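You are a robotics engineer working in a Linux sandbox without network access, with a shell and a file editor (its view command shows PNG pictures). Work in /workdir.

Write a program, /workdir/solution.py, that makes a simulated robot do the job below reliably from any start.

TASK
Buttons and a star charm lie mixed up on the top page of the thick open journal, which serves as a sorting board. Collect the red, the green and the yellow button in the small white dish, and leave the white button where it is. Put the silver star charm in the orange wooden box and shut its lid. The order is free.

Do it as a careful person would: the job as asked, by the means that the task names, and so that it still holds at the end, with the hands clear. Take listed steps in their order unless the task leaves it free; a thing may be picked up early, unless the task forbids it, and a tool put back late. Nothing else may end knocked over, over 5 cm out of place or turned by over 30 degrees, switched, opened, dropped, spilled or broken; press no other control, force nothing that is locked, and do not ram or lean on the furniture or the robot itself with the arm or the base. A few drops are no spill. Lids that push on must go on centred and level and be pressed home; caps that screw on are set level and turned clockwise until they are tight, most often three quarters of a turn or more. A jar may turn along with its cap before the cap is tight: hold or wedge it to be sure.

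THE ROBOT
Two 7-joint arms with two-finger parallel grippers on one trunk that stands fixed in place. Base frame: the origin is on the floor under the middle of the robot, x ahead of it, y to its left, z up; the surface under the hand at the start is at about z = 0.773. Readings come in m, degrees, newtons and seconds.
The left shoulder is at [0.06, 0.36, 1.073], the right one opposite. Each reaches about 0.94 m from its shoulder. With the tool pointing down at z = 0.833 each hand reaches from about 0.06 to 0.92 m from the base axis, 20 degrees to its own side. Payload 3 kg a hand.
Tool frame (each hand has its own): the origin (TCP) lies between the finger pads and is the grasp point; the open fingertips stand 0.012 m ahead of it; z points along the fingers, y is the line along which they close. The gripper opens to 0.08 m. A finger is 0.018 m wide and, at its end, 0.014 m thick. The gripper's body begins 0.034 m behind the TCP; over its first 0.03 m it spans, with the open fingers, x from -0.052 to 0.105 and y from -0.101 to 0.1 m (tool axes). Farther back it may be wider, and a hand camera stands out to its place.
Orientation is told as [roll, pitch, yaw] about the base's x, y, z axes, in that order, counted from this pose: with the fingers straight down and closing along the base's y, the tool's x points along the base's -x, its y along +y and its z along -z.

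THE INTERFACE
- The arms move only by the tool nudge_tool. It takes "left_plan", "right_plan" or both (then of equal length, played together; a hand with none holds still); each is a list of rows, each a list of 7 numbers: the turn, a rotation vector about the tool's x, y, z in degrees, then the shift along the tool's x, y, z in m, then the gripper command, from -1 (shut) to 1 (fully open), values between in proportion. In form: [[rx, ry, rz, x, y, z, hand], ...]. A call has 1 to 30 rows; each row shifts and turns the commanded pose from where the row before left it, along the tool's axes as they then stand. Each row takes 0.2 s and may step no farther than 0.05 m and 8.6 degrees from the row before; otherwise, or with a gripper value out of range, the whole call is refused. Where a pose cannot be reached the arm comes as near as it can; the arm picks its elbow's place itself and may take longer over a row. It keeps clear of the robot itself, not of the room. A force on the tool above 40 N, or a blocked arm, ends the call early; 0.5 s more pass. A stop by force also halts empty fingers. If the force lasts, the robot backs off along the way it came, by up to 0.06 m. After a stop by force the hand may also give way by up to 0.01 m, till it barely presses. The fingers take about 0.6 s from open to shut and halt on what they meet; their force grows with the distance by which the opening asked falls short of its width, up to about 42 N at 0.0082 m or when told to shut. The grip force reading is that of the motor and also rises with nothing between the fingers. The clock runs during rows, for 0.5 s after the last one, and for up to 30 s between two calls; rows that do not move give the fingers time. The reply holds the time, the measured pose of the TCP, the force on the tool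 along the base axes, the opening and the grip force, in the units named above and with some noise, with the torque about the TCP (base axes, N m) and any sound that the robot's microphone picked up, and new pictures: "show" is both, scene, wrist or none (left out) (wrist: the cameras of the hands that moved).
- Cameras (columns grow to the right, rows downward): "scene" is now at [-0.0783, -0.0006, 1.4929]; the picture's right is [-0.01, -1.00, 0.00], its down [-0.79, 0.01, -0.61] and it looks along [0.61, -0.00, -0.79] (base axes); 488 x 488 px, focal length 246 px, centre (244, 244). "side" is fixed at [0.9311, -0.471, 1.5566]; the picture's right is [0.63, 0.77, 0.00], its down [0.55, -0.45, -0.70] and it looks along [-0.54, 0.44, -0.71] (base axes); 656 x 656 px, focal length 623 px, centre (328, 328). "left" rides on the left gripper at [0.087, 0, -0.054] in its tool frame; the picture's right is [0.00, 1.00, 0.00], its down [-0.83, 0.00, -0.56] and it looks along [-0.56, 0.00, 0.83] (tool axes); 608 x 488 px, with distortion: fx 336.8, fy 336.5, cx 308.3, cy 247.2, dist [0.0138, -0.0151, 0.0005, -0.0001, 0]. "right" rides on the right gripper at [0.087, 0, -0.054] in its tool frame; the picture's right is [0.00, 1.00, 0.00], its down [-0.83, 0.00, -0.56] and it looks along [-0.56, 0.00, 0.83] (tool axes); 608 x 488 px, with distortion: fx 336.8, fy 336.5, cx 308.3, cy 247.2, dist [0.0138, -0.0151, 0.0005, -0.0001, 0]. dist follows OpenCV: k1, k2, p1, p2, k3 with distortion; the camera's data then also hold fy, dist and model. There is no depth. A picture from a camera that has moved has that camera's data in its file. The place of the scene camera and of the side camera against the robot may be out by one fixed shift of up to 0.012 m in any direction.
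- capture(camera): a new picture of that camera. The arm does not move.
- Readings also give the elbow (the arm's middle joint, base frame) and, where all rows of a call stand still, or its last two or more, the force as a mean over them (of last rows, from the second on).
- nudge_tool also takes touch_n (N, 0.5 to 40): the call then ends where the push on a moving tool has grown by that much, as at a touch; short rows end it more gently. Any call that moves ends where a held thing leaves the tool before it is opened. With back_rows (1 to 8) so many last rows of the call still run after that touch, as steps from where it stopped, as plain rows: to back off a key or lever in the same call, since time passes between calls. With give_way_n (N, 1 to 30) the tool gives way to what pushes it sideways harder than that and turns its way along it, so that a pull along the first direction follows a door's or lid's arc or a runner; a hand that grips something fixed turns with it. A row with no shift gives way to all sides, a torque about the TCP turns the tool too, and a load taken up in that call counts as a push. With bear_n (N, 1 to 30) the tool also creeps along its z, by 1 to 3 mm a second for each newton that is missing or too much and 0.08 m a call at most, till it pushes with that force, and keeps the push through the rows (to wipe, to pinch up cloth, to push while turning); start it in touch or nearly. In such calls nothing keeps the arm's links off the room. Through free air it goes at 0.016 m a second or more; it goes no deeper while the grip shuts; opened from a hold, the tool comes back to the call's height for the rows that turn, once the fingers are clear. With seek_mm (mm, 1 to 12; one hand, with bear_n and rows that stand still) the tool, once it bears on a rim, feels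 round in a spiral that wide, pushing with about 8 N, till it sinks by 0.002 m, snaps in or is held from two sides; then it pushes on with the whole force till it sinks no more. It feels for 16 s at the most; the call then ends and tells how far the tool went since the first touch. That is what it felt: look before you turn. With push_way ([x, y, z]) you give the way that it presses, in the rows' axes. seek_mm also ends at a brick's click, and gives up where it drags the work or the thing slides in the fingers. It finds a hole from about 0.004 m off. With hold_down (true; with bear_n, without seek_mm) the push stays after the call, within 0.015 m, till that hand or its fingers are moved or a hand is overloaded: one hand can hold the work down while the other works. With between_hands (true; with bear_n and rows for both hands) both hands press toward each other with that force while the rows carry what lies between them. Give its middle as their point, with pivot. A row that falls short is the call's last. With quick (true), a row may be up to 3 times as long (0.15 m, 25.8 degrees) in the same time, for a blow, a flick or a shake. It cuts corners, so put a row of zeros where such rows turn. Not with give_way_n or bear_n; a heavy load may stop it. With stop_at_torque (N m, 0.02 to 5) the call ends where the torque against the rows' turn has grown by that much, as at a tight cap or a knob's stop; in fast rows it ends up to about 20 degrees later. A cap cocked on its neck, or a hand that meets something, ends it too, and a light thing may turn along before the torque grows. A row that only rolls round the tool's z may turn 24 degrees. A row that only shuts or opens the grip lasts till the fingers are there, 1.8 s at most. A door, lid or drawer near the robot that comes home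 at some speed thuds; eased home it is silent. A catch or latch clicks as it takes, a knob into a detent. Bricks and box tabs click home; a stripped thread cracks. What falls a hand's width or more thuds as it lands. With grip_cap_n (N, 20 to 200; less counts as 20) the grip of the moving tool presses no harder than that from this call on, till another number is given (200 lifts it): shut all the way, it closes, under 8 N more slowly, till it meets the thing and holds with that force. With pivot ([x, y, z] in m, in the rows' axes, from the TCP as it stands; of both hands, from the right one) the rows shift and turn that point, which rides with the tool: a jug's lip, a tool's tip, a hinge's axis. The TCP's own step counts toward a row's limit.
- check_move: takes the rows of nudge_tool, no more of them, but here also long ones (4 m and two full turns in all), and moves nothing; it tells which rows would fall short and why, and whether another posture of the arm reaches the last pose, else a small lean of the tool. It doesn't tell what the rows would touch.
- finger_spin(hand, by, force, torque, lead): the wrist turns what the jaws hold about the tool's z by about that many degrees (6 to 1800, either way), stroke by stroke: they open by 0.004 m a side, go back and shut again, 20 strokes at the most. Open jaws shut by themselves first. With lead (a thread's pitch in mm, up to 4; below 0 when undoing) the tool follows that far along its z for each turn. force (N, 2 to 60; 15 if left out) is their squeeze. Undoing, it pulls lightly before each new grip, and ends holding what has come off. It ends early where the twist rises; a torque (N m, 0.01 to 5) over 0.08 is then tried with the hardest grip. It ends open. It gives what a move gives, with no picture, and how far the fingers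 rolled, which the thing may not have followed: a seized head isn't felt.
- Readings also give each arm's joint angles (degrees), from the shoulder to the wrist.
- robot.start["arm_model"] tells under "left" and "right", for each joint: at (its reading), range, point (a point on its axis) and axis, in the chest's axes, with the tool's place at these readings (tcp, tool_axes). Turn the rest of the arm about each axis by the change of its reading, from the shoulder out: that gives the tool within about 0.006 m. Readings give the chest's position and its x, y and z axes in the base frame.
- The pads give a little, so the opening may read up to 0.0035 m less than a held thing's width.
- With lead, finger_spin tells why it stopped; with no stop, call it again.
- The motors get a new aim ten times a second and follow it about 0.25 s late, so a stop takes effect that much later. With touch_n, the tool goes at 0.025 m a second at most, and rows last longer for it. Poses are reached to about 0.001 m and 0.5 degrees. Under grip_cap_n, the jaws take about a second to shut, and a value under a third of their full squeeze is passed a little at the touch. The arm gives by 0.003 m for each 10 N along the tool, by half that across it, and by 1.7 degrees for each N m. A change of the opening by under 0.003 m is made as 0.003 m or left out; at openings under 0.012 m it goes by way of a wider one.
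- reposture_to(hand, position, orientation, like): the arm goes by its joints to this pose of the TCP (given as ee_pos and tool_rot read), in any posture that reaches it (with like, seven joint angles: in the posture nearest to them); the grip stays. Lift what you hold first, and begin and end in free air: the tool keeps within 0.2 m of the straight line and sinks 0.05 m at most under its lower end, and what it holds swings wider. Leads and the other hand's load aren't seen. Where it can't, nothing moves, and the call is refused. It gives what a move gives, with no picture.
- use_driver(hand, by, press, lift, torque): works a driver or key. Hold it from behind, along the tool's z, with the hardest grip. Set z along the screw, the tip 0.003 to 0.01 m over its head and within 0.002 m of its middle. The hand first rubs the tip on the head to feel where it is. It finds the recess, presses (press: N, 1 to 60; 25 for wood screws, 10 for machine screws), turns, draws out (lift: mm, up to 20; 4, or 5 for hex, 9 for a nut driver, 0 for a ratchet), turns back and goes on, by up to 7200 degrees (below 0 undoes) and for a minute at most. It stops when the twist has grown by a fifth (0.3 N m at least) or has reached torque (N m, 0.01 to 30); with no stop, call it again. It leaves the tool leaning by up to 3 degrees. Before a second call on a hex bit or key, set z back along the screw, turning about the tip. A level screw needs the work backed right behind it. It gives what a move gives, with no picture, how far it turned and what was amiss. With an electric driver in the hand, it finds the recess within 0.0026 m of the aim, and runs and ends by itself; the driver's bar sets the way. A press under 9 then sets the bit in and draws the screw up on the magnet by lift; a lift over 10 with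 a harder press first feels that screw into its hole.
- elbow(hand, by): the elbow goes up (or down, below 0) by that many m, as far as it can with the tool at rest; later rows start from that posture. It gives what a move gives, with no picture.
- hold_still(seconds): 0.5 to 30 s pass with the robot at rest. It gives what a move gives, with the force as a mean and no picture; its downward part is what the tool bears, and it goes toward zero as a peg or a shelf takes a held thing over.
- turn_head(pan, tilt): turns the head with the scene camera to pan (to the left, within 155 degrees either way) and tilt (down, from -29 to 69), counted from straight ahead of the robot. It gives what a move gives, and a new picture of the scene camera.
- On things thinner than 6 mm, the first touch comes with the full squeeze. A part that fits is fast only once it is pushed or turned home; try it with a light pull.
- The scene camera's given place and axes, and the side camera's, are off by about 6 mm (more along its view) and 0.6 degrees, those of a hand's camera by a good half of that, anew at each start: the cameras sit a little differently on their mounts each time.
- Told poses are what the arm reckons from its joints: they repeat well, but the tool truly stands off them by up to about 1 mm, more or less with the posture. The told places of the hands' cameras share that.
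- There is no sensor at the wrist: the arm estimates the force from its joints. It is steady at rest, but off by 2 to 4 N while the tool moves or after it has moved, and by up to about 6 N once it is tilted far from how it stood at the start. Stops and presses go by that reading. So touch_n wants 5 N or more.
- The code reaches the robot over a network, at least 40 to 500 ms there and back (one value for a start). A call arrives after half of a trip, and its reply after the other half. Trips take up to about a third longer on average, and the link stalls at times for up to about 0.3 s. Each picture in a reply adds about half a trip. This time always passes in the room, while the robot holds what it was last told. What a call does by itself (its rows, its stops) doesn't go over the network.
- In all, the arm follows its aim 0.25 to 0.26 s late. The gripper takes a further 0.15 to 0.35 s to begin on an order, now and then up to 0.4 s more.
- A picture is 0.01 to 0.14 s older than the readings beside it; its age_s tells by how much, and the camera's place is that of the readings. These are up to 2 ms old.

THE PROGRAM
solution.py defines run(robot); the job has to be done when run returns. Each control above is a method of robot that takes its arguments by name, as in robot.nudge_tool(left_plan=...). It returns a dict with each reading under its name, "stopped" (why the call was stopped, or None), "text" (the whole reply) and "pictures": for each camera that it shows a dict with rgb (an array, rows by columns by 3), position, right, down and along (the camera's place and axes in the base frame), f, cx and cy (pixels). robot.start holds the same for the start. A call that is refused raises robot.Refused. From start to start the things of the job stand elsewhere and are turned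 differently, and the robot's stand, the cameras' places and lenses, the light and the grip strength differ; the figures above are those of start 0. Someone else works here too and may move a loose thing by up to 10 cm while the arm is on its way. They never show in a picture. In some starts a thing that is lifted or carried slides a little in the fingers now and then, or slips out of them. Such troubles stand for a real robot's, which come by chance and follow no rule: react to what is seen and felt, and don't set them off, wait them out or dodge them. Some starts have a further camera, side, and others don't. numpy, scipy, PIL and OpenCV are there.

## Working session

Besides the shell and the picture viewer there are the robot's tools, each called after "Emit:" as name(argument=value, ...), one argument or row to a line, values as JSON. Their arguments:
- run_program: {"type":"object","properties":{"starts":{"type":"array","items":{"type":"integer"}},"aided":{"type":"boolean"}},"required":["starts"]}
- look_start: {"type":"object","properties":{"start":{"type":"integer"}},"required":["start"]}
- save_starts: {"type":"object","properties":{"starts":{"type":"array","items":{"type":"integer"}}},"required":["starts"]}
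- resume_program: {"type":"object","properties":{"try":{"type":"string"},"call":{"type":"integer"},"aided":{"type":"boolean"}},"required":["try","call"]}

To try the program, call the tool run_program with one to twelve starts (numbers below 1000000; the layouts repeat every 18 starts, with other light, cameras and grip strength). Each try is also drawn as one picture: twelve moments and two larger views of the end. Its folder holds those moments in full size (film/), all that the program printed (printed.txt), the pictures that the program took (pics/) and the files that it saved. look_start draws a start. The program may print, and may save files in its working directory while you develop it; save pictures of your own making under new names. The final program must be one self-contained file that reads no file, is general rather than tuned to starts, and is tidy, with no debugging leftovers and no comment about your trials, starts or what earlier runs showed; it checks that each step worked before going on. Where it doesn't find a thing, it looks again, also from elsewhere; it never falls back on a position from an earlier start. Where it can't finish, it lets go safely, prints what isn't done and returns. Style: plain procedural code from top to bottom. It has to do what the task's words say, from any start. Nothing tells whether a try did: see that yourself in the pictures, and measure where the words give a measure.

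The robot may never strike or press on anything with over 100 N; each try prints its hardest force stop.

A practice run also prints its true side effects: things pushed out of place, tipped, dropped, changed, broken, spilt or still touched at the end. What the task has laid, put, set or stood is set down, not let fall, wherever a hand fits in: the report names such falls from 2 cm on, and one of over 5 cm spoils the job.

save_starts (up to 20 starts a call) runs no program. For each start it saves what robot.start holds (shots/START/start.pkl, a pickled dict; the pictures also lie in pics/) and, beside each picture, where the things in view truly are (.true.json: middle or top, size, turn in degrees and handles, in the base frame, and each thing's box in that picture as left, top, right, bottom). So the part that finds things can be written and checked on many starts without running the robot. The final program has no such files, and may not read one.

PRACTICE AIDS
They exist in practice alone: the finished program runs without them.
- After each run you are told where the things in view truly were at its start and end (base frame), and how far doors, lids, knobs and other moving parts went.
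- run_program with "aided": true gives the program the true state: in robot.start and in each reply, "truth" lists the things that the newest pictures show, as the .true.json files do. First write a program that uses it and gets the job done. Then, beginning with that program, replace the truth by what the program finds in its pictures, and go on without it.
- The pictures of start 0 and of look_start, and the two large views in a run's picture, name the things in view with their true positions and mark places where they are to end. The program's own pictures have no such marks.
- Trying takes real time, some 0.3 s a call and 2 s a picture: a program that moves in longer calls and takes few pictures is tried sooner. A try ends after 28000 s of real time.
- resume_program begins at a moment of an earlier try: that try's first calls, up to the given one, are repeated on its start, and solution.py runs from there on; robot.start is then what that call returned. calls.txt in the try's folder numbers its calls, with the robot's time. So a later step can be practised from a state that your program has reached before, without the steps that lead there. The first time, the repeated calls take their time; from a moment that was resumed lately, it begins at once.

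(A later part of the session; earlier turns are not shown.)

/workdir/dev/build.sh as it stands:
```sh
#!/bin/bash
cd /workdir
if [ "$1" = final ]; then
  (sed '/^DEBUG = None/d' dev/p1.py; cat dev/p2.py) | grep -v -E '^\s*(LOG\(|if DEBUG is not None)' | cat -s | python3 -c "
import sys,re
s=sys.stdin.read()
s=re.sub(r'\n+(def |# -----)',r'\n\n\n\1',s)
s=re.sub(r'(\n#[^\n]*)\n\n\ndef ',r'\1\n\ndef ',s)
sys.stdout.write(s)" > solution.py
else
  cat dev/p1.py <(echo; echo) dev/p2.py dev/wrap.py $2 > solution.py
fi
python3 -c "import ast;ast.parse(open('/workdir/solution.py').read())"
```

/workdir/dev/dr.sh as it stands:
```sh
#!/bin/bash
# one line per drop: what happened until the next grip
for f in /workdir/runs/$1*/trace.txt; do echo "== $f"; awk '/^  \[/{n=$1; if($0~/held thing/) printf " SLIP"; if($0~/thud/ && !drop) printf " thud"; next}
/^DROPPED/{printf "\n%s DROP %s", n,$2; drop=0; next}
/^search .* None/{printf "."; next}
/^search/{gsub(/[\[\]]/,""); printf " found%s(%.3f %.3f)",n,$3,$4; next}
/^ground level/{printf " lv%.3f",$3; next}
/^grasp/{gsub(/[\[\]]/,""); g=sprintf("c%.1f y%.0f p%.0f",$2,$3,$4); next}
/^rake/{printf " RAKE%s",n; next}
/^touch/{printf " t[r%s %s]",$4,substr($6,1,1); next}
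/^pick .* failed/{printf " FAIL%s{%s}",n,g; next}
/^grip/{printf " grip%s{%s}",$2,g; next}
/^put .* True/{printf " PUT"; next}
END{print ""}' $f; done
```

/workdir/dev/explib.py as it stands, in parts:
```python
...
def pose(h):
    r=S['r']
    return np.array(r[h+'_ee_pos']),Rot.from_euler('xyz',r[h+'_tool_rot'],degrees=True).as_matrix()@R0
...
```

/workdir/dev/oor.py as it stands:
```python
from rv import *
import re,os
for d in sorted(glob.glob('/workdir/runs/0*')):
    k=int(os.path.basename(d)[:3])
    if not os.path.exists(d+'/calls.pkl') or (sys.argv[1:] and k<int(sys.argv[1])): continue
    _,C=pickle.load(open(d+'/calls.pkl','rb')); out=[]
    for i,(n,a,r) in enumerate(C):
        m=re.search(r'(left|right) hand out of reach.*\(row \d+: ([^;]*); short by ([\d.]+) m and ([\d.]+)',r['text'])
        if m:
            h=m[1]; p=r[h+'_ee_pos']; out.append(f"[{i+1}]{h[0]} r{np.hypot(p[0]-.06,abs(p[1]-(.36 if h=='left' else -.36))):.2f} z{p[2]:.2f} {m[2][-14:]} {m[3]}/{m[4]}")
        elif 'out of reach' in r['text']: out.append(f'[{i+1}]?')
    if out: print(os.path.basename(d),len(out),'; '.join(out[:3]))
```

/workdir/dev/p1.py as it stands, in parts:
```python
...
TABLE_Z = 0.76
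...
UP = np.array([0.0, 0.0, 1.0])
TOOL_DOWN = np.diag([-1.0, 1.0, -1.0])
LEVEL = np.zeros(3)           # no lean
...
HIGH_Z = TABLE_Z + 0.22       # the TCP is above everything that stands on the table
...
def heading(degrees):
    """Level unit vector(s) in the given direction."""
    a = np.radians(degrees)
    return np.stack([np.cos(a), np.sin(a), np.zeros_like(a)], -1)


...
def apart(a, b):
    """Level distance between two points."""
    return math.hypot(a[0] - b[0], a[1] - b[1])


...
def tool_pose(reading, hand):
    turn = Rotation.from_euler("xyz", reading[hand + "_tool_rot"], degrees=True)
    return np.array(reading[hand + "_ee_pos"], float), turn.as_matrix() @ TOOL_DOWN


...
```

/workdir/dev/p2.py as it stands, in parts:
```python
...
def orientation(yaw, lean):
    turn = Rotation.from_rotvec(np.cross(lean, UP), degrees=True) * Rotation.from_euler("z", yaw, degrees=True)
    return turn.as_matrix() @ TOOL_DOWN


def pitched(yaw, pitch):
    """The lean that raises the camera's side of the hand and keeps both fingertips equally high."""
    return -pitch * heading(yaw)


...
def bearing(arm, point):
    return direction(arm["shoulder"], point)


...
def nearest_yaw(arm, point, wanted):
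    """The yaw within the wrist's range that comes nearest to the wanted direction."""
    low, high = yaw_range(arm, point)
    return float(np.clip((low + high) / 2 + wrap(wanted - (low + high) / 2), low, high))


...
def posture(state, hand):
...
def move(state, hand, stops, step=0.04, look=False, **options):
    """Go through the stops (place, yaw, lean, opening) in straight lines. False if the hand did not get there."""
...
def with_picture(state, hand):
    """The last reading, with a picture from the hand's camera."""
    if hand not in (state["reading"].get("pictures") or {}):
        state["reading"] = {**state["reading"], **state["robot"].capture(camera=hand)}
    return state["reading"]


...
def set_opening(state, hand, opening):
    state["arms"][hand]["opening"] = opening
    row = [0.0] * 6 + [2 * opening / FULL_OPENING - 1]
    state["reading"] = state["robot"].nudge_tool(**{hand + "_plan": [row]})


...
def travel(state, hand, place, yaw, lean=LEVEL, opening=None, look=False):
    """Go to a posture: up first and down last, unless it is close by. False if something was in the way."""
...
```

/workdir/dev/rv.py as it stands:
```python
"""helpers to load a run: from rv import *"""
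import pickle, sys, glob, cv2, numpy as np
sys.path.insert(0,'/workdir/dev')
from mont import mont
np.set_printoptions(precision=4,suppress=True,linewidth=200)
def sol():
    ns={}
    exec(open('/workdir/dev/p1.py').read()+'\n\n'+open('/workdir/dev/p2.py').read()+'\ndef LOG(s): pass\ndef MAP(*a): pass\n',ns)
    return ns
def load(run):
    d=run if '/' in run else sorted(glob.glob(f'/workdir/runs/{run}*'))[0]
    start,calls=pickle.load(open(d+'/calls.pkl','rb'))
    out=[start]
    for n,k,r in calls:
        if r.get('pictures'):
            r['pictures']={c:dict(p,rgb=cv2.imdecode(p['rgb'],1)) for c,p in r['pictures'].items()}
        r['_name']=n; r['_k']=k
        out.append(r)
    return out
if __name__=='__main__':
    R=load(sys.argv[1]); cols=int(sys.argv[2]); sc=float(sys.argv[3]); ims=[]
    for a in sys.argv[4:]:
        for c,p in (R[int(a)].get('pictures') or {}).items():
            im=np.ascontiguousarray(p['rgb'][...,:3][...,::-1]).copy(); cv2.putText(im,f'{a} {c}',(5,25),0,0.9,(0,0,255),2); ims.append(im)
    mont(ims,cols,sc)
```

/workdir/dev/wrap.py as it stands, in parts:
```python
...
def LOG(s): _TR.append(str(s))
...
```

Emit:
resume_program(
  try="029_start72015",
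  call=24,
)

```text
start 72015: the program ran to its end; ended at 97 s after 3 calls; force stops 0; side effects: charm was dropped, not set down; picture: runs/030_start72015/film.png
truly, at the start (base frame, m): star charm middle [0.62, -0.012, 0.824], turned -90.0 degrees; wooden trinket box middle [0.393, 0.257, 0.774], turned 79.0 degrees; trinket box lid middle [0.344, 0.267, 0.821], turned to 110.0 degrees (shut 0.0, open 110.0); button middle [0.617, -0.074, 0.824], turned -90.0 degrees; trinket dish middle [0.381, -0.204, 0.773], turned 69.0 degrees; button middle [0.674, -0.058, 0.824], turned -90.0 degrees; button middle [0.732, -0.042, 0.824], turned -90.0 degrees; first journal insert middle [0.664, -0.023, 0.817], turned to -0.0 degrees (shut 0.0, open 180.0); jellyfish chipboard shape middle [0.655, -0.158, 0.775], turned -90.0 degrees; striped paper square middle [0.722, -0.181, 0.777], its own corners [[0.696, -0.168, 0.777], [0.71, -0.207, 0.777], [0.748, -0.194, 0.777], [0.735, -0.155, 0.777]], 100% lying open; second journal insert middle [0.666, -0.023, 0.806], turned to -0.0 degrees (shut 0.0, open 175.0); octopus paper square middle [0.724, -0.18, 0.776], its own corners [[0.71, -0.155, 0.776], [0.699, -0.194, 0.776], [0.738, -0.205, 0.776], [0.75, -0.166, 0.776]], 100% lying open; chipboard backing board middle [0.667, -0.202, 0.773], turned -90.0 degrees; button middle [0.697, 0.01, 0.824], turned -90.0 degrees; third journal insert middle [0.668, -0.026, 0.794], turned to -0.0 degrees (shut 0.0, open 160.0); jellyfish page middle [0.701, -0.24, 0.775], its own corners [[0.624, -0.113, 0.775], [0.608, -0.355, 0.774], [0.774, -0.368, 0.774], [0.796, -0.124, 0.775]], 100% lying open
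truly, at the end (base frame, m): star charm middle [0.394, 0.257, 0.765], turned 179.0 degrees; wooden trinket box middle [0.393, 0.257, 0.774], turned 79.0 degrees; trinket box lid middle [0.344, 0.267, 0.821], turned to 110.0 degrees (shut 0.0, open 110.0); button middle [0.617, -0.074, 0.824], turned -90.0 degrees; trinket dish middle [0.381, -0.204, 0.773], turned 69.0 degrees; button middle [0.674, -0.058, 0.824], turned -90.0 degrees; button middle [0.732, -0.042, 0.824], turned -90.0 degrees; glue cap middle [0.662, -0.46, 0.935], turned 162.0 degrees; blank hang tag middle [0.535, 0.48, 0.761], turned -88.0 degrees; kelp sticker middle [0.543, -0.404, 0.774], its own corners [[0.529, -0.375, 0.774], [0.529, -0.432, 0.774], [0.557, -0.432, 0.774], [0.557, -0.375, 0.774]], 100% lying open; eraser middle [0.52, 0.35, 0.766], turned -70.0 degrees; star charm middle [0.406, 0.285, 0.765], turned 128.0 degrees; fair winds sticker middle [0.576, -0.404, 0.774], its own corners [[0.564, -0.375, 0.774], [0.564, -0.432, 0.774], [0.588, -0.432, 0.774], [0.588, -0.375, 0.774]], 100% lying open; glue bottle middle [0.662, -0.46, 0.858], turned 162.0 degrees; bone folder middle [0.55, -0.62, 0.776], turned -78.0 degrees; starfish sticker middle [0.571, -0.342, 0.774], its own corners [[0.551, -0.316, 0.774], [0.551, -0.368, 0.774], [0.601, -0.368, 0.774], [0.601, -0.316, 0.774]], 100% lying open
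truly, parts that move: trinket box lid turns from 0 (shut) to 110 (open) degrees: 110 at the start, 110 to 110 on the way, 110 at the end; first journal insert turns from 0 (shut) to 180 (open) degrees: -0 at the start, -0 to -0 on the way, -0 at the end; second journal insert turns from 0 (shut) to 175 (open) degrees: -0 at the start, -0 to -0 on the way, -0 at the end; third journal insert turns from 0 (shut) to 160 (open) degrees: -0 at the start, -0 to -0 on the way, -0 at the end; journal cover turns from 0 (shut) to 190 (open) degrees: 190 at the start, 190 to 190 on the way, 190 at the end
Not done: the red button is not in the dish; the green button is not in the dish; the yellow button is not in the dish; the lid is not shut.
```

```bash
cd /workdir; cut -c1-170 runs/030_start72015/trace.txt | tail -n +2; tail -6 runs/030_start72015/calls.txt; python3 - <<'E'
import pickle
S,C=pickle.load(open('/workdir/runs/030_start72015/calls.pkl','rb')); print(S['left_ee_pos'],S['left_gripper_width'],S['stopped'],[l for l in S['text'].split('\n') if 'heard' in l])
E
grep -E 'held thing|^put star|^search star \[' runs/024_start18016/trace.txt runs/025_start36000/trace.txt runs/025_start36007/trace.txt runs/014_start0/trace.txt | cut -c6-150
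```

```text
  [1] nudge left n9 t86.6 [0.4508, 0.1912, 0.9792] [0.1, -0.4, 137.8] w0.036 PIC  
spot star [array([ 0.3866,  0.2645,  0.749 , 35.1134])] [0.58, 0.11, 0.03]
search star [ 0.3916  0.2593  0.76   35.1134]
spot box [array([  0.3894,   0.2596,   0.7565, 169.0911, 110.    ])] [0.58, 0.11, 0.03]
  [2] nudge left n1 t90.5 [0.4508, 0.1918, 0.9803] [0.1, -0.4, 137.8] w0.036   
  [3] nudge left n30 t97.2 [0.3691, 0.4801, 1.0718] [-0.3, -0.2, 0.1] w0.036   
22 76.8 s nudge_tool
23 78.7 s nudge_tool
24 83.9 s nudge_tool
25 86.6 s nudge_tool
26 90.5 s nudge_tool
27 97.2 s nudge_tool
[0.4057, 0.4487, 0.9072] 0.0 None []
024_start18016/trace.txt:search star [ 0.7236  0.0465  0.8046 54.1474]
024_start18016/trace.txt:  [16] nudge left n19 t55.6 [0.4228, 0.3437, 0.8997] [-0.1, 0.3, 170.9] w0.0 PIC ['heard: thud'] stopped in row 19 (left
024_start18016/trace.txt:put star False at [0.4228 0.3437 0.8997]
024_start18016/trace.txt:search star [ 0.418   0.3748  0.7677 61.9025]
025_start36000/trace.txt:search star [ 0.6684  0.0329  0.8138 54.3707]
025_start36000/trace.txt:  [14] nudge left n11 t49.5 [0.4852, 0.2624, 0.9006] [-0.3, -0.1, -79.5] w0.0 PIC ['heard: thud'] stopped in row 11 (lef
025_start36000/trace.txt:put star False at [0.4852 0.2624 0.9006]
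025_start36000/trace.txt:search star [ 0.4911  0.2614  0.76   11.653 ]
025_start36007/trace.txt:search star [ 0.6706 -0.0092  0.8093 54.4066]
025_start36007/trace.txt:  [13] nudge right n20 t40.8 [0.4071, 0.1025, 0.8997] [0.0, -0.3, 26.7] w0.0 PIC ['heard: thud'] stopped in row 15 (righ
025_start36007/trace.txt:put star False at [0.4071 0.1025 0.8997]
025_start36007/trace.txt:search star [ 0.4248  0.0976  0.76   57.1914]
025_start36007/trace.txt:put star True at [0.3374 0.1221 0.8094]
014_start0/trace.txt:search star [ 0.668   0.0328  0.8143 54.1666]
014_start0/trace.txt:  [194] nudge left n5 t430.1 [0.3929, -0.0364, 0.7811] [-0.1, 14.7, -7.5] w0.0   stopped in row 3 (left hand): the held thin
```

```bash
cd /workdir; cat > dev/stand.py <<'E'


# ---- dev: stand things on edge
ATTEMPTS=20
_carry=carry
PLAN={'star':[(-.17,-.03,0),(-.085,-.03,.013),(0,0,.062)],'red':[(-.17,-.03,0)],'green':[(-.085,-.03,.013)],'yellow':[]}
def carry(state, hand, thing, pose, view, put):
    s0=state.setdefault('_s0',pose[:2].copy())
    def dropper(state,hand):
        dx,dy,g=PLAN[thing].pop(0); arm=state['arms'][hand]; t=s0+[dx,dy]
        yaw=nearest_yaw(arm,t,bearing(arm,t)+180); hi=np.r_[t,HIGH_Z]; L=pitched(yaw,88)
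        travel(state,hand,hi,yaw); move(state,hand,[(hi,yaw,L,0.0)])
        move(state,hand,[(np.r_[t,TABLE_Z+g+.045],yaw,L,0.0)],step=.005,touch_n=8)
        set_opening(state,hand,0.03); p=posture(state,hand)[0]
        move(state,hand,[(p-.03*heading(bearing(arm,t)),yaw,L,.03),(hi,yaw,L,.03),(hi,yaw,LEVEL,0.0)],look=True)
        tr=[(x['name'],x.get('centre'),x.get('tilt')) for x in state['reading'].get('truth',[]) if ('star charm' in x['name'] or 'button' in x['name']) and apart(x['centre'],t)<.06]
        LOG(f'DROPPED {thing} at {p} {tr}')
        return False
    return _carry(state,hand,thing,pose,view,dropper if PLAN[thing] else put)
E
dev/build.sh dev dev/stand.py; sed -i 's|^/^rake/{printf " RAKE%s",n; next}|/^rake/{printf " RAKE%s",n; next}\n/^brush/{printf " BRUSH%s %s",n,$0; next}\n/^tilt/{printf " T"; next}|' dev/dr.sh
```

```text
(no output)
```

Emit:
run_program(
  starts=[54000],
  aided=true,
)

```text
start 54000: the program ran to its end; ended at 608 s after 207 calls; force stops 0; side effects: button was dropped, not set down; button was dropped, not set down; charm was dropped, not set down; picture: runs/031_start54000/film.png
truly, at the start (base frame, m): star charm middle [0.67, 0.038, 0.824], turned -90.0 degrees; wooden trinket box middle [0.483, 0.262, 0.774], turned -169.0 degrees; trinket box lid middle [0.492, 0.213, 0.821], turned to 110.0 degrees (shut 0.0, open 110.0); button middle [0.667, -0.024, 0.824], turned -90.0 degrees; trinket dish middle [0.473, -0.308, 0.773], turned 82.0 degrees; button middle [0.724, -0.008, 0.824], turned -90.0 degrees; button middle [0.782, 0.008, 0.824], turned -90.0 degrees; glue cap middle [0.712, -0.41, 0.935], turned 162.0 degrees; kelp chipboard shape middle [0.6, -0.211, 0.775],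 turned -90.0 degrees; sailing boat chipboard shape middle [0.598, -0.167, 0.775], turned -90.0 degrees; lighthouse chipboard shape middle [0.612, -0.13, 0.775], turned -90.0 degrees; starfish sticker middle [0.621, -0.292, 0.774], its own corners [[0.601, -0.266, 0.774], [0.601, -0.318, 0.774], [0.651, -0.318, 0.774], [0.651, -0.266, 0.774]], 100% lying open; sea picture sheet middle [0.729, -0.219, 0.775], its own corners [[0.61, -0.139, 0.775], [0.64, -0.332, 0.774], [0.846, -0.296, 0.774], [0.817, -0.109, 0.775]], 100% lying open; glue bottle middle [0.712, -0.41, 0.858], turned 162.0 degrees; rope border sticker middle [0.721, -0.245, 0.774], its own corners [[0.578, -0.239, 0.774], [0.578, -0.25, 0.774], [0.865, -0.25, 0.774], [0.865, -0.239, 0.774]], 100% lying open; seahorse chipboard shape middle [0.61, -0.101, 0.775], turned -90.0 degrees
truly, at the end (base frame, m): star charm middle [0.48, 0.28, 0.765], turned -98.0 degrees; wooden trinket box middle [0.483, 0.262, 0.774], turned -169.0 degrees; trinket box lid middle [0.483, 0.262, 0.791], turned to -0.0 degrees (shut 0.0, open 110.0); button middle [0.457, -0.313, 0.766], turned 62.0 degrees; trinket dish middle [0.471, -0.308, 0.773], turned 84.0 degrees; button middle [0.472, -0.297, 0.768], turned 100.0 degrees; button middle [0.483, -0.319, 0.766], turned -13.0 degrees; glue cap middle [0.712, -0.41, 0.935], turned 162.0 degrees; eraser middle [0.57, 0.4, 0.766], turned -70.0 degrees; blank hang tag middle [0.585, 0.53, 0.761], turned -88.0 degrees; bone folder middle [0.6, -0.571, 0.776], turned -78.0 degrees; kelp sticker middle [0.593, -0.354, 0.774], its own corners [[0.579, -0.325, 0.774], [0.579, -0.382, 0.774], [0.607, -0.382, 0.774], [0.607, -0.325, 0.774]], 100% lying open; star charm middle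 [0.509, 0.275, 0.765], turned -160.0 degrees; fair winds sticker middle [0.626, -0.354, 0.774], its own corners [[0.614, -0.325, 0.774], [0.614, -0.382, 0.774], [0.638, -0.382, 0.774], [0.638, -0.325, 0.774]], 100% lying open; glue bottle middle [0.712, -0.41, 0.858], turned 162.0 degrees; blank hang tag middle [0.665, 0.53, 0.761], turned -94.0 degrees
truly, parts that move: trinket box lid turns from 0 (shut) to 110 (open) degrees: 110 at the start, -0 to 110 on the way, -0 at the end; journal cover turns from 0 (shut) to 190 (open) degrees: 190 at the start, 190 to 190 on the way, 190 at the end; first journal insert turns from 0 (shut) to 180 (open) degrees: -0 at the start, -0 to -0 on the way, 0 at the end; second journal insert turns from 0 (shut) to 175 (open) degrees: -0 at the start, -0 to -0 on the way, -0 at the end; third journal insert turns from 0 (shut) to 160 (open) degrees: -0 at the start, -0 to -0 on the way, -0 at the end
Done.
```

```bash
cd /workdir; dev/dr.sh 031 | cut -c1-700; grep -E '^DROPPED|^dish|^box|^put' runs/031_start54000/trace.txt | cut -c1-230; grep -E 'heard' runs/031_start54000/trace.txt | cut -c1-130; cat runs/031_start54000/printed.txt | tail -3
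```

```text
== /workdir/runs/031_start54000/trace.txt
 found[5](0.669 0.035) t[r-0.3 F] grip0.0206{c0.9 y-108 p0} thud
[16] DROP star found[21](0.611 0.017) lv0.775 RAKE[24] FAIL[29]{c11.1 y18 p-18} found[31](0.603 0.017) lv0.771 t[r3.0 F] t[r-0.4 F] SLIP grip0.0{c12.7 y16 p-18} FAIL[44]{c12.7 y16 p-18}. found[47](0.488 -0.046) lv0.761 t[r-1.2 T] grip0.0206{c1.0 y-26 p0} thud
[63] DROP star found[68](0.610 -0.008) lv0.772 t[r0.7 T] grip0.0206{c4.7 y11 p-12} thud
[84] DROP star found[89](0.653 -0.037) lv0.824 T T t[r1.0 F] grip0.0206{c2.9 y50 p0} SLIP thud found[100](0.575 0.069) lv0.775 t[r-2.0 F] t[r0.0 F] grip0.0204{c3.0 y29 p-9} PUT thud found[127](0.663 -0.022) t[r0.6 T] grip0.0206{c0.6 y54 p0} thud
[138] DROP red found[142](0.568 0.062) lv0.773 t[r0.1 T] grip0.0204{c2.6 y19 p-9} PUT found[159](0.724 -0.009) t[r0.5 T] grip0.0206{c0.4 y81 p0} thud
[170] DROP green found[175](0.601 0.017) lv0.774 t[r-0.2 T] grip0.0206{c7.5 y22 p-9} PUT found[192](0.782 0.006) t[r-0.0 T] grip0.0206{c1.8 y61 p-6} PUT
DROPPED star at [0.4986 0.0038 0.9794] []
put star False at [0.4986 0.0037 0.9794]
DROPPED star at [0.5848 0.0046 0.9789] [('star charm', [0.605, -0.005, 0.775], 1)]
put star False at [0.5839 0.0057 0.9797]
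DROPPED star at [0.669  0.0343 0.9782] [('button', [0.668, -0.025, 0.824], 0)]
put star False at [0.6689 0.0343 0.9782]
put star False at [0.5637 0.1186 0.894 ]
box [  0.4825   0.2623   0.76   280.6388 110.    ] yaw -79 rise -0.7 orange 0.96
put star True at [0.4798 0.2741 0.8094]
DROPPED red at [0.4982 0.0052 0.9792] []
put red False at [0.4974 0.0053 0.981 ]
dish [ 0.4725 -0.3086  0.76  ] rise -0.9 pale 1.00
put red True at [ 0.4595 -0.3125  0.8104]
DROPPED green at [0.5839 0.0046 0.9773] [('button', [0.604, 0.019, 0.775], 0)]
put green False at [0.5828 0.0033 0.9785]
dish [ 0.472  -0.3086  0.76  ] rise -1.3 pale 1.00
put green True at [ 0.4715 -0.2958  0.8102]
dish [ 0.4709 -0.3083  0.76  ] rise 0.7 pale 0.93
put yellow True at [ 0.4806 -0.3178  0.8113]
  [15] nudge left n1 t46.6 [0.4986, 0.0038, 0.9794] [-0.3, 71.0, 140.7] w0.0307  ['heard: thud'] 
  [62] nudge left n1 t201.2 [0.5848, 0.0046, 0.9789] [0.6, 71.7, 146.0] w0.0307  ['heard: thud'] 
  [83] nudge left n1 t266.3 [0.669, 0.0343, 0.9782] [-0.6, 72.9, 151.3] w0.0307  ['heard: thud'] 
  [99] nudge left n22 t319.2 [0.5637, 0.1186, 0.894] [2.6, -1.7, -15.8] w0.0 PIC ['heard: thud'] stopped in row 11 (left hand): th
  [123] nudge left n26 t397.1 [0.481, 0.2755, 0.8214] [0.0, 0.0, -79.0] w0.0  ['heard: thud'] 
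  [137] nudge right n1 t432.5 [0.4982, 0.0052, 0.9792] [-1.2, 70.9, -141.5] w0.0304  ['heard: thud'] 
  [169] nudge right n1 t513.7 [0.5839, 0.0046, 0.9773] [0.1, 71.7, -144.9] w0.0304  ['heard: thud'] 
Done.
```

```bash
cd /workdir; python3 - <<'E'
import pickle,numpy as np
S,C=pickle.load(open('/workdir/runs/031_start54000/calls.pkl','rb'))
for i in (11,12,13,14):
    n,a,r=C[i-1]; print(i,len(a['left_plan']),r['left_ee_pos'],r['left_tool_rot'],r['left_joint angles'],(r['stopped'] or '')[:90],[l[:200] for l in r['text'].split('\n') if 'reach' in l])
E
```

```text
11 6 [0.6696, 0.0404, 0.859] [0.0, -0.4, -108.2] [3.6, 43.2, 28.6, 93.1, -24.7, 50.0, -66.5]  []
12 16 [0.4986, 0.0047, 0.9799] [-0.2, -0.1, 141.1] [-22.7, 19.9, 64.7, 120.6, -22.9, 53.0, -164.0]  []
13 12 [0.4984, 0.0038, 0.9806] [-0.2, 71.1, 140.7] [-54.9, 78.0, 84.3, 143.7, -163.4, 47.2, -89.7]  ['left hand out of reach, approached as far as the arm can: row 11 (row 11: joint 5 at its end (1 is at the shoulder); short by 0.0 m and 7.0 degrees)']
14 30 [0.4986, 0.0038, 0.9793] [-0.3, 71.0, 140.7] [-54.8, 78.0, 84.2, 143.6, -163.5, 47.2, -89.7]  ['left hand out of reach, approached as far as the arm can: row 1 (row 1: joint 5 at its end (1 is at the shoulder); short by 0.004 m and 1.0 degrees)']
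```

```bash
cd /workdir; cat > dev/stand.py <<'E'


# ---- dev: stand things on edge
ATTEMPTS=20
_carry=carry
PLAN={'star':[(-.17,-.03,0),(-.085,-.03,.013),(0,0,.062)],'red':[(-.17,-.03,0)],'green':[(-.085,-.03,.013)],'yellow':[]}
def _rep(state,hand,p,axes,like):
    e=Rotation.from_matrix(axes@TOOL_DOWN).as_euler('xyz',degrees=True)
    state['reading']=state['robot'].reposture_to(hand=hand,position=[float(x) for x in p],orientation=e.tolist(),like=like)
def _rows(state,hand,d,n,op):
    axes=tool_pose(state['reading'],hand)[1]
    state['reading']=state['robot'].nudge_tool(**{hand+'_plan':[[0,0,0,*map(float,axes.T@d/n),2*op/.08-1]]*n})
def carry(state, hand, thing, pose, view, put):
    s0=state.setdefault('_s0',pose[:2].copy())
    def dropper(state,hand):
        dx,dy,g=PLAN[thing].pop(0); arm=state['arms'][hand]; t=s0+[dx,dy]; b=bearing(arm,t); hi=np.r_[t,1.02]
        travel(state,hand,hi,b)
        _rep(state,hand,hi,orientation(b+180,pitched(b+180,87)),[0,0,0,150,0,130,-180])
        LOG(f"staged {state['reading'][hand+'_joint angles']} {state['reading'][hand+'_elbow']}")
        _rows(state,hand,UP*(TABLE_Z+g+.062-1.02),25,0.0)
        set_opening(state,hand,0.03); p=tool_pose(state['reading'],hand)[0]
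        _rows(state,hand,hi-p,10,0.03)
        _rep(state,hand,hi,orientation(b,LEVEL),[0,0,0,130,0,50,0]); set_opening(state,hand,0.0)
        tr=[(x['name'],x.get('centre'),x.get('tilt')) for x in with_picture(state,hand).get('truth',[]) if ('star charm' in x['name'] or 'button' in x['name']) and apart(x['centre'],t)<.08]
        LOG(f'DROPPED {thing} at {p} {tr}')
        return False
    return _carry(state,hand,thing,pose,view,dropper if PLAN[thing] else put)
E
dev/build.sh dev dev/stand.py
```

```text
(no output)
```

Emit:
run_program(
  starts=[54017],
  aided=true,
)

```text
start 54017: the program ran to its end; ended at 54 s after 20 calls; force stops 0; side effects: none; picture: runs/032_start54017/film.png
truly, at the start (base frame, m): star charm middle [0.67, 0.038, 0.824], turned -90.0 degrees; wooden trinket box middle [0.415, 0.366, 0.774], turned 143.0 degrees; trinket box lid middle [0.385, 0.326, 0.821], turned to 110.0 degrees (shut 0.0, open 110.0); button middle [0.667, -0.024, 0.824], turned -90.0 degrees; trinket dish middle [0.388, -0.27, 0.773], turned -141.0 degrees; button middle [0.724, -0.008, 0.824], turned -90.0 degrees; button middle [0.782, 0.008, 0.824], turned -90.0 degrees; star charm middle [0.442, 0.355, 0.765], turned 152.0 degrees; star charm middle [0.396, 0.39, 0.765], turned -168.0 degrees; eraser middle [0.57, 0.4, 0.766], turned -70.0 degrees; seahorse chipboard shape middle [0.61, -0.101, 0.775], turned -90.0 degrees; lighthouse chipboard shape middle [0.612, -0.13, 0.775], turned -90.0 degrees; sailing boat chipboard shape middle [0.598, -0.167, 0.775], turned -90.0 degrees; blank hang tag middle [0.585, 0.53, 0.761], turned -88.0 degrees; kelp chipboard shape middle [0.6, -0.21, 0.775], turned -90.0 degrees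; journal cover middle [0.686, 0.14, 0.81], turned to 190.0 degrees (shut 0.0, open 190.0)
truly, at the end (base frame, m): star charm middle [0.67, 0.039, 0.824], turned -90.0 degrees; wooden trinket box middle [0.415, 0.366, 0.774], turned 143.0 degrees; trinket box lid middle [0.385, 0.326, 0.821], turned to 110.0 degrees (shut 0.0, open 110.0); button middle [0.667, -0.024, 0.824], turned -90.0 degrees; trinket dish middle [0.388, -0.27, 0.773], turned -141.0 degrees; button middle [0.724, -0.008, 0.824], turned -90.0 degrees; button middle [0.782, 0.008, 0.824], turned -90.0 degrees; star charm middle [0.396, 0.39, 0.765], turned -168.0 degrees; star charm middle [0.442, 0.355, 0.765], turned 152.0 degrees; glue cap middle [0.712, -0.41, 0.935], turned 162.0 degrees; eraser middle [0.57, 0.4, 0.766], turned -70.0 degrees; blank hang tag middle [0.585, 0.53, 0.761], turned -88.0 degrees; bone folder middle [0.6, -0.57, 0.776], turned -78.0 degrees; kelp sticker middle [0.593, -0.354, 0.774], its own corners [[0.579, -0.325, 0.774], [0.579, -0.382, 0.774], [0.607, -0.382, 0.774], [0.607, -0.325, 0.774]], 100% lying open; fair winds sticker middle [0.626, -0.354, 0.774], its own corners [[0.614, -0.325, 0.774], [0.614, -0.382, 0.774], [0.638, -0.382, 0.774], [0.638, -0.325, 0.774]], 100% lying open; glue bottle middle [0.712, -0.41, 0.858], turned 162.0 degrees
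truly, parts that move: trinket box lid turns from 0 (shut) to 110 (open) degrees: 110 at the start, 110 to 110 on the way, 110 at the end; journal cover turns from 0 (shut) to 190 (open) degrees: 190 at the start, 190 to 190 on the way, 190 at the end; first journal insert turns from 0 (shut) to 180 (open) degrees: -0 at the start, -0 to -0 on the way, -0 at the end; second journal insert turns from 0 (shut) to 175 (open) degrees: -0 at the start, -0 to -0 on the way, -0 at the end; third journal insert turns from 0 (shut) to 160 (open) degrees: -0 at the start, -0 to -0 on the way, -0 at the end
The robot refused a call: it found no way there; nothing moved
Not done: the red button is not in the dish; the green button is not in the dish; the yellow button is not in the dish; the star is not in the box; the lid is not shut.
```

```bash
cd /workdir; dev/dr.sh 032 | cut -c1-900; grep -E '^DROPPED|^staged' runs/032_start54017/trace.txt | cut -c1-200; cd dev; python3 oor.py 32
```

```text
== /workdir/runs/032_start54017/trace.txt
 found[4](0.670 0.040) t[r0.5 T] grip0.0203{c1.0 y-72 p0}
```

```bash
cd /workdir; ls; ls dev; wc -l dev/p1.py dev/p2.py; cat dev/build.sh
```

```text
dev
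pics
runs
shots
solution.py
start0
summ.py
all.py
allv.py
ba.pkl
ba.py
build.sh
bx.py
cal.py
cands.pkl
col.py
crop.py
dish.npy
dl.py
dr.sh
drop.py
drop2.py
drop3.py
e1.py
e2.py
e3.py
explib.py
geo.py
gl.py
gm.py
jl.py
jstat.py
maps.py
mont.py
ob.py
oor.py
p1.py
p1_v1.py
p1_v2.py
p1_v3.py
p1_v4.py
p1_v6.py
p1_v7.py
p2.py
p2_v1.py
p2_v2.py
p2_v3.py
p2_v4.py
p2_v6.py
p2_v7.py
padD.pkl
res.py
resume_x.py
resume_y.py
rv.py
sd.py
sl.py
stand.py
starV.pkl
stars.pkl
t1.py
t2.py
t3.py
t4.py
t5.py
t6.py
t7.py
t8.py
t9.py
tb.py
tb2.py
td.py
tf.py
tf2.py
tf3.py
tf4.py
tilt.py
tilt2.py
tr.sh
ts.py
tv.py
unused.py
up.py
up2.py
wb.py
wrap.py
x1.py
x2.py
  624 dev/p1.py
  958 dev/p2.py
 1582 total
#!/bin/bash
cd /workdir
if [ "$1" = final ]; then
  (sed '/^DEBUG = None/d' dev/p1.py; cat dev/p2.py) | grep -v -E '^\s*(LOG\(|if DEBUG is not None)' | cat -s | python3 -c "
import sys,re
s=sys.stdin.read()
s=re.sub(r'\n+(def |# -----)',r'\n\n\n\1',s)
s=re.sub(r'(\n#[^\n]*)\n\n\ndef ',r'\1\n\ndef ',s)
sys.stdout.write(s)" > solution.py
else
  cat dev/p1.py <(echo; echo) dev/p2.py dev/wrap.py $2 > solution.py
fi
python3 -c "import ast;ast.parse(open('/workdir/solution.py').read())"
```

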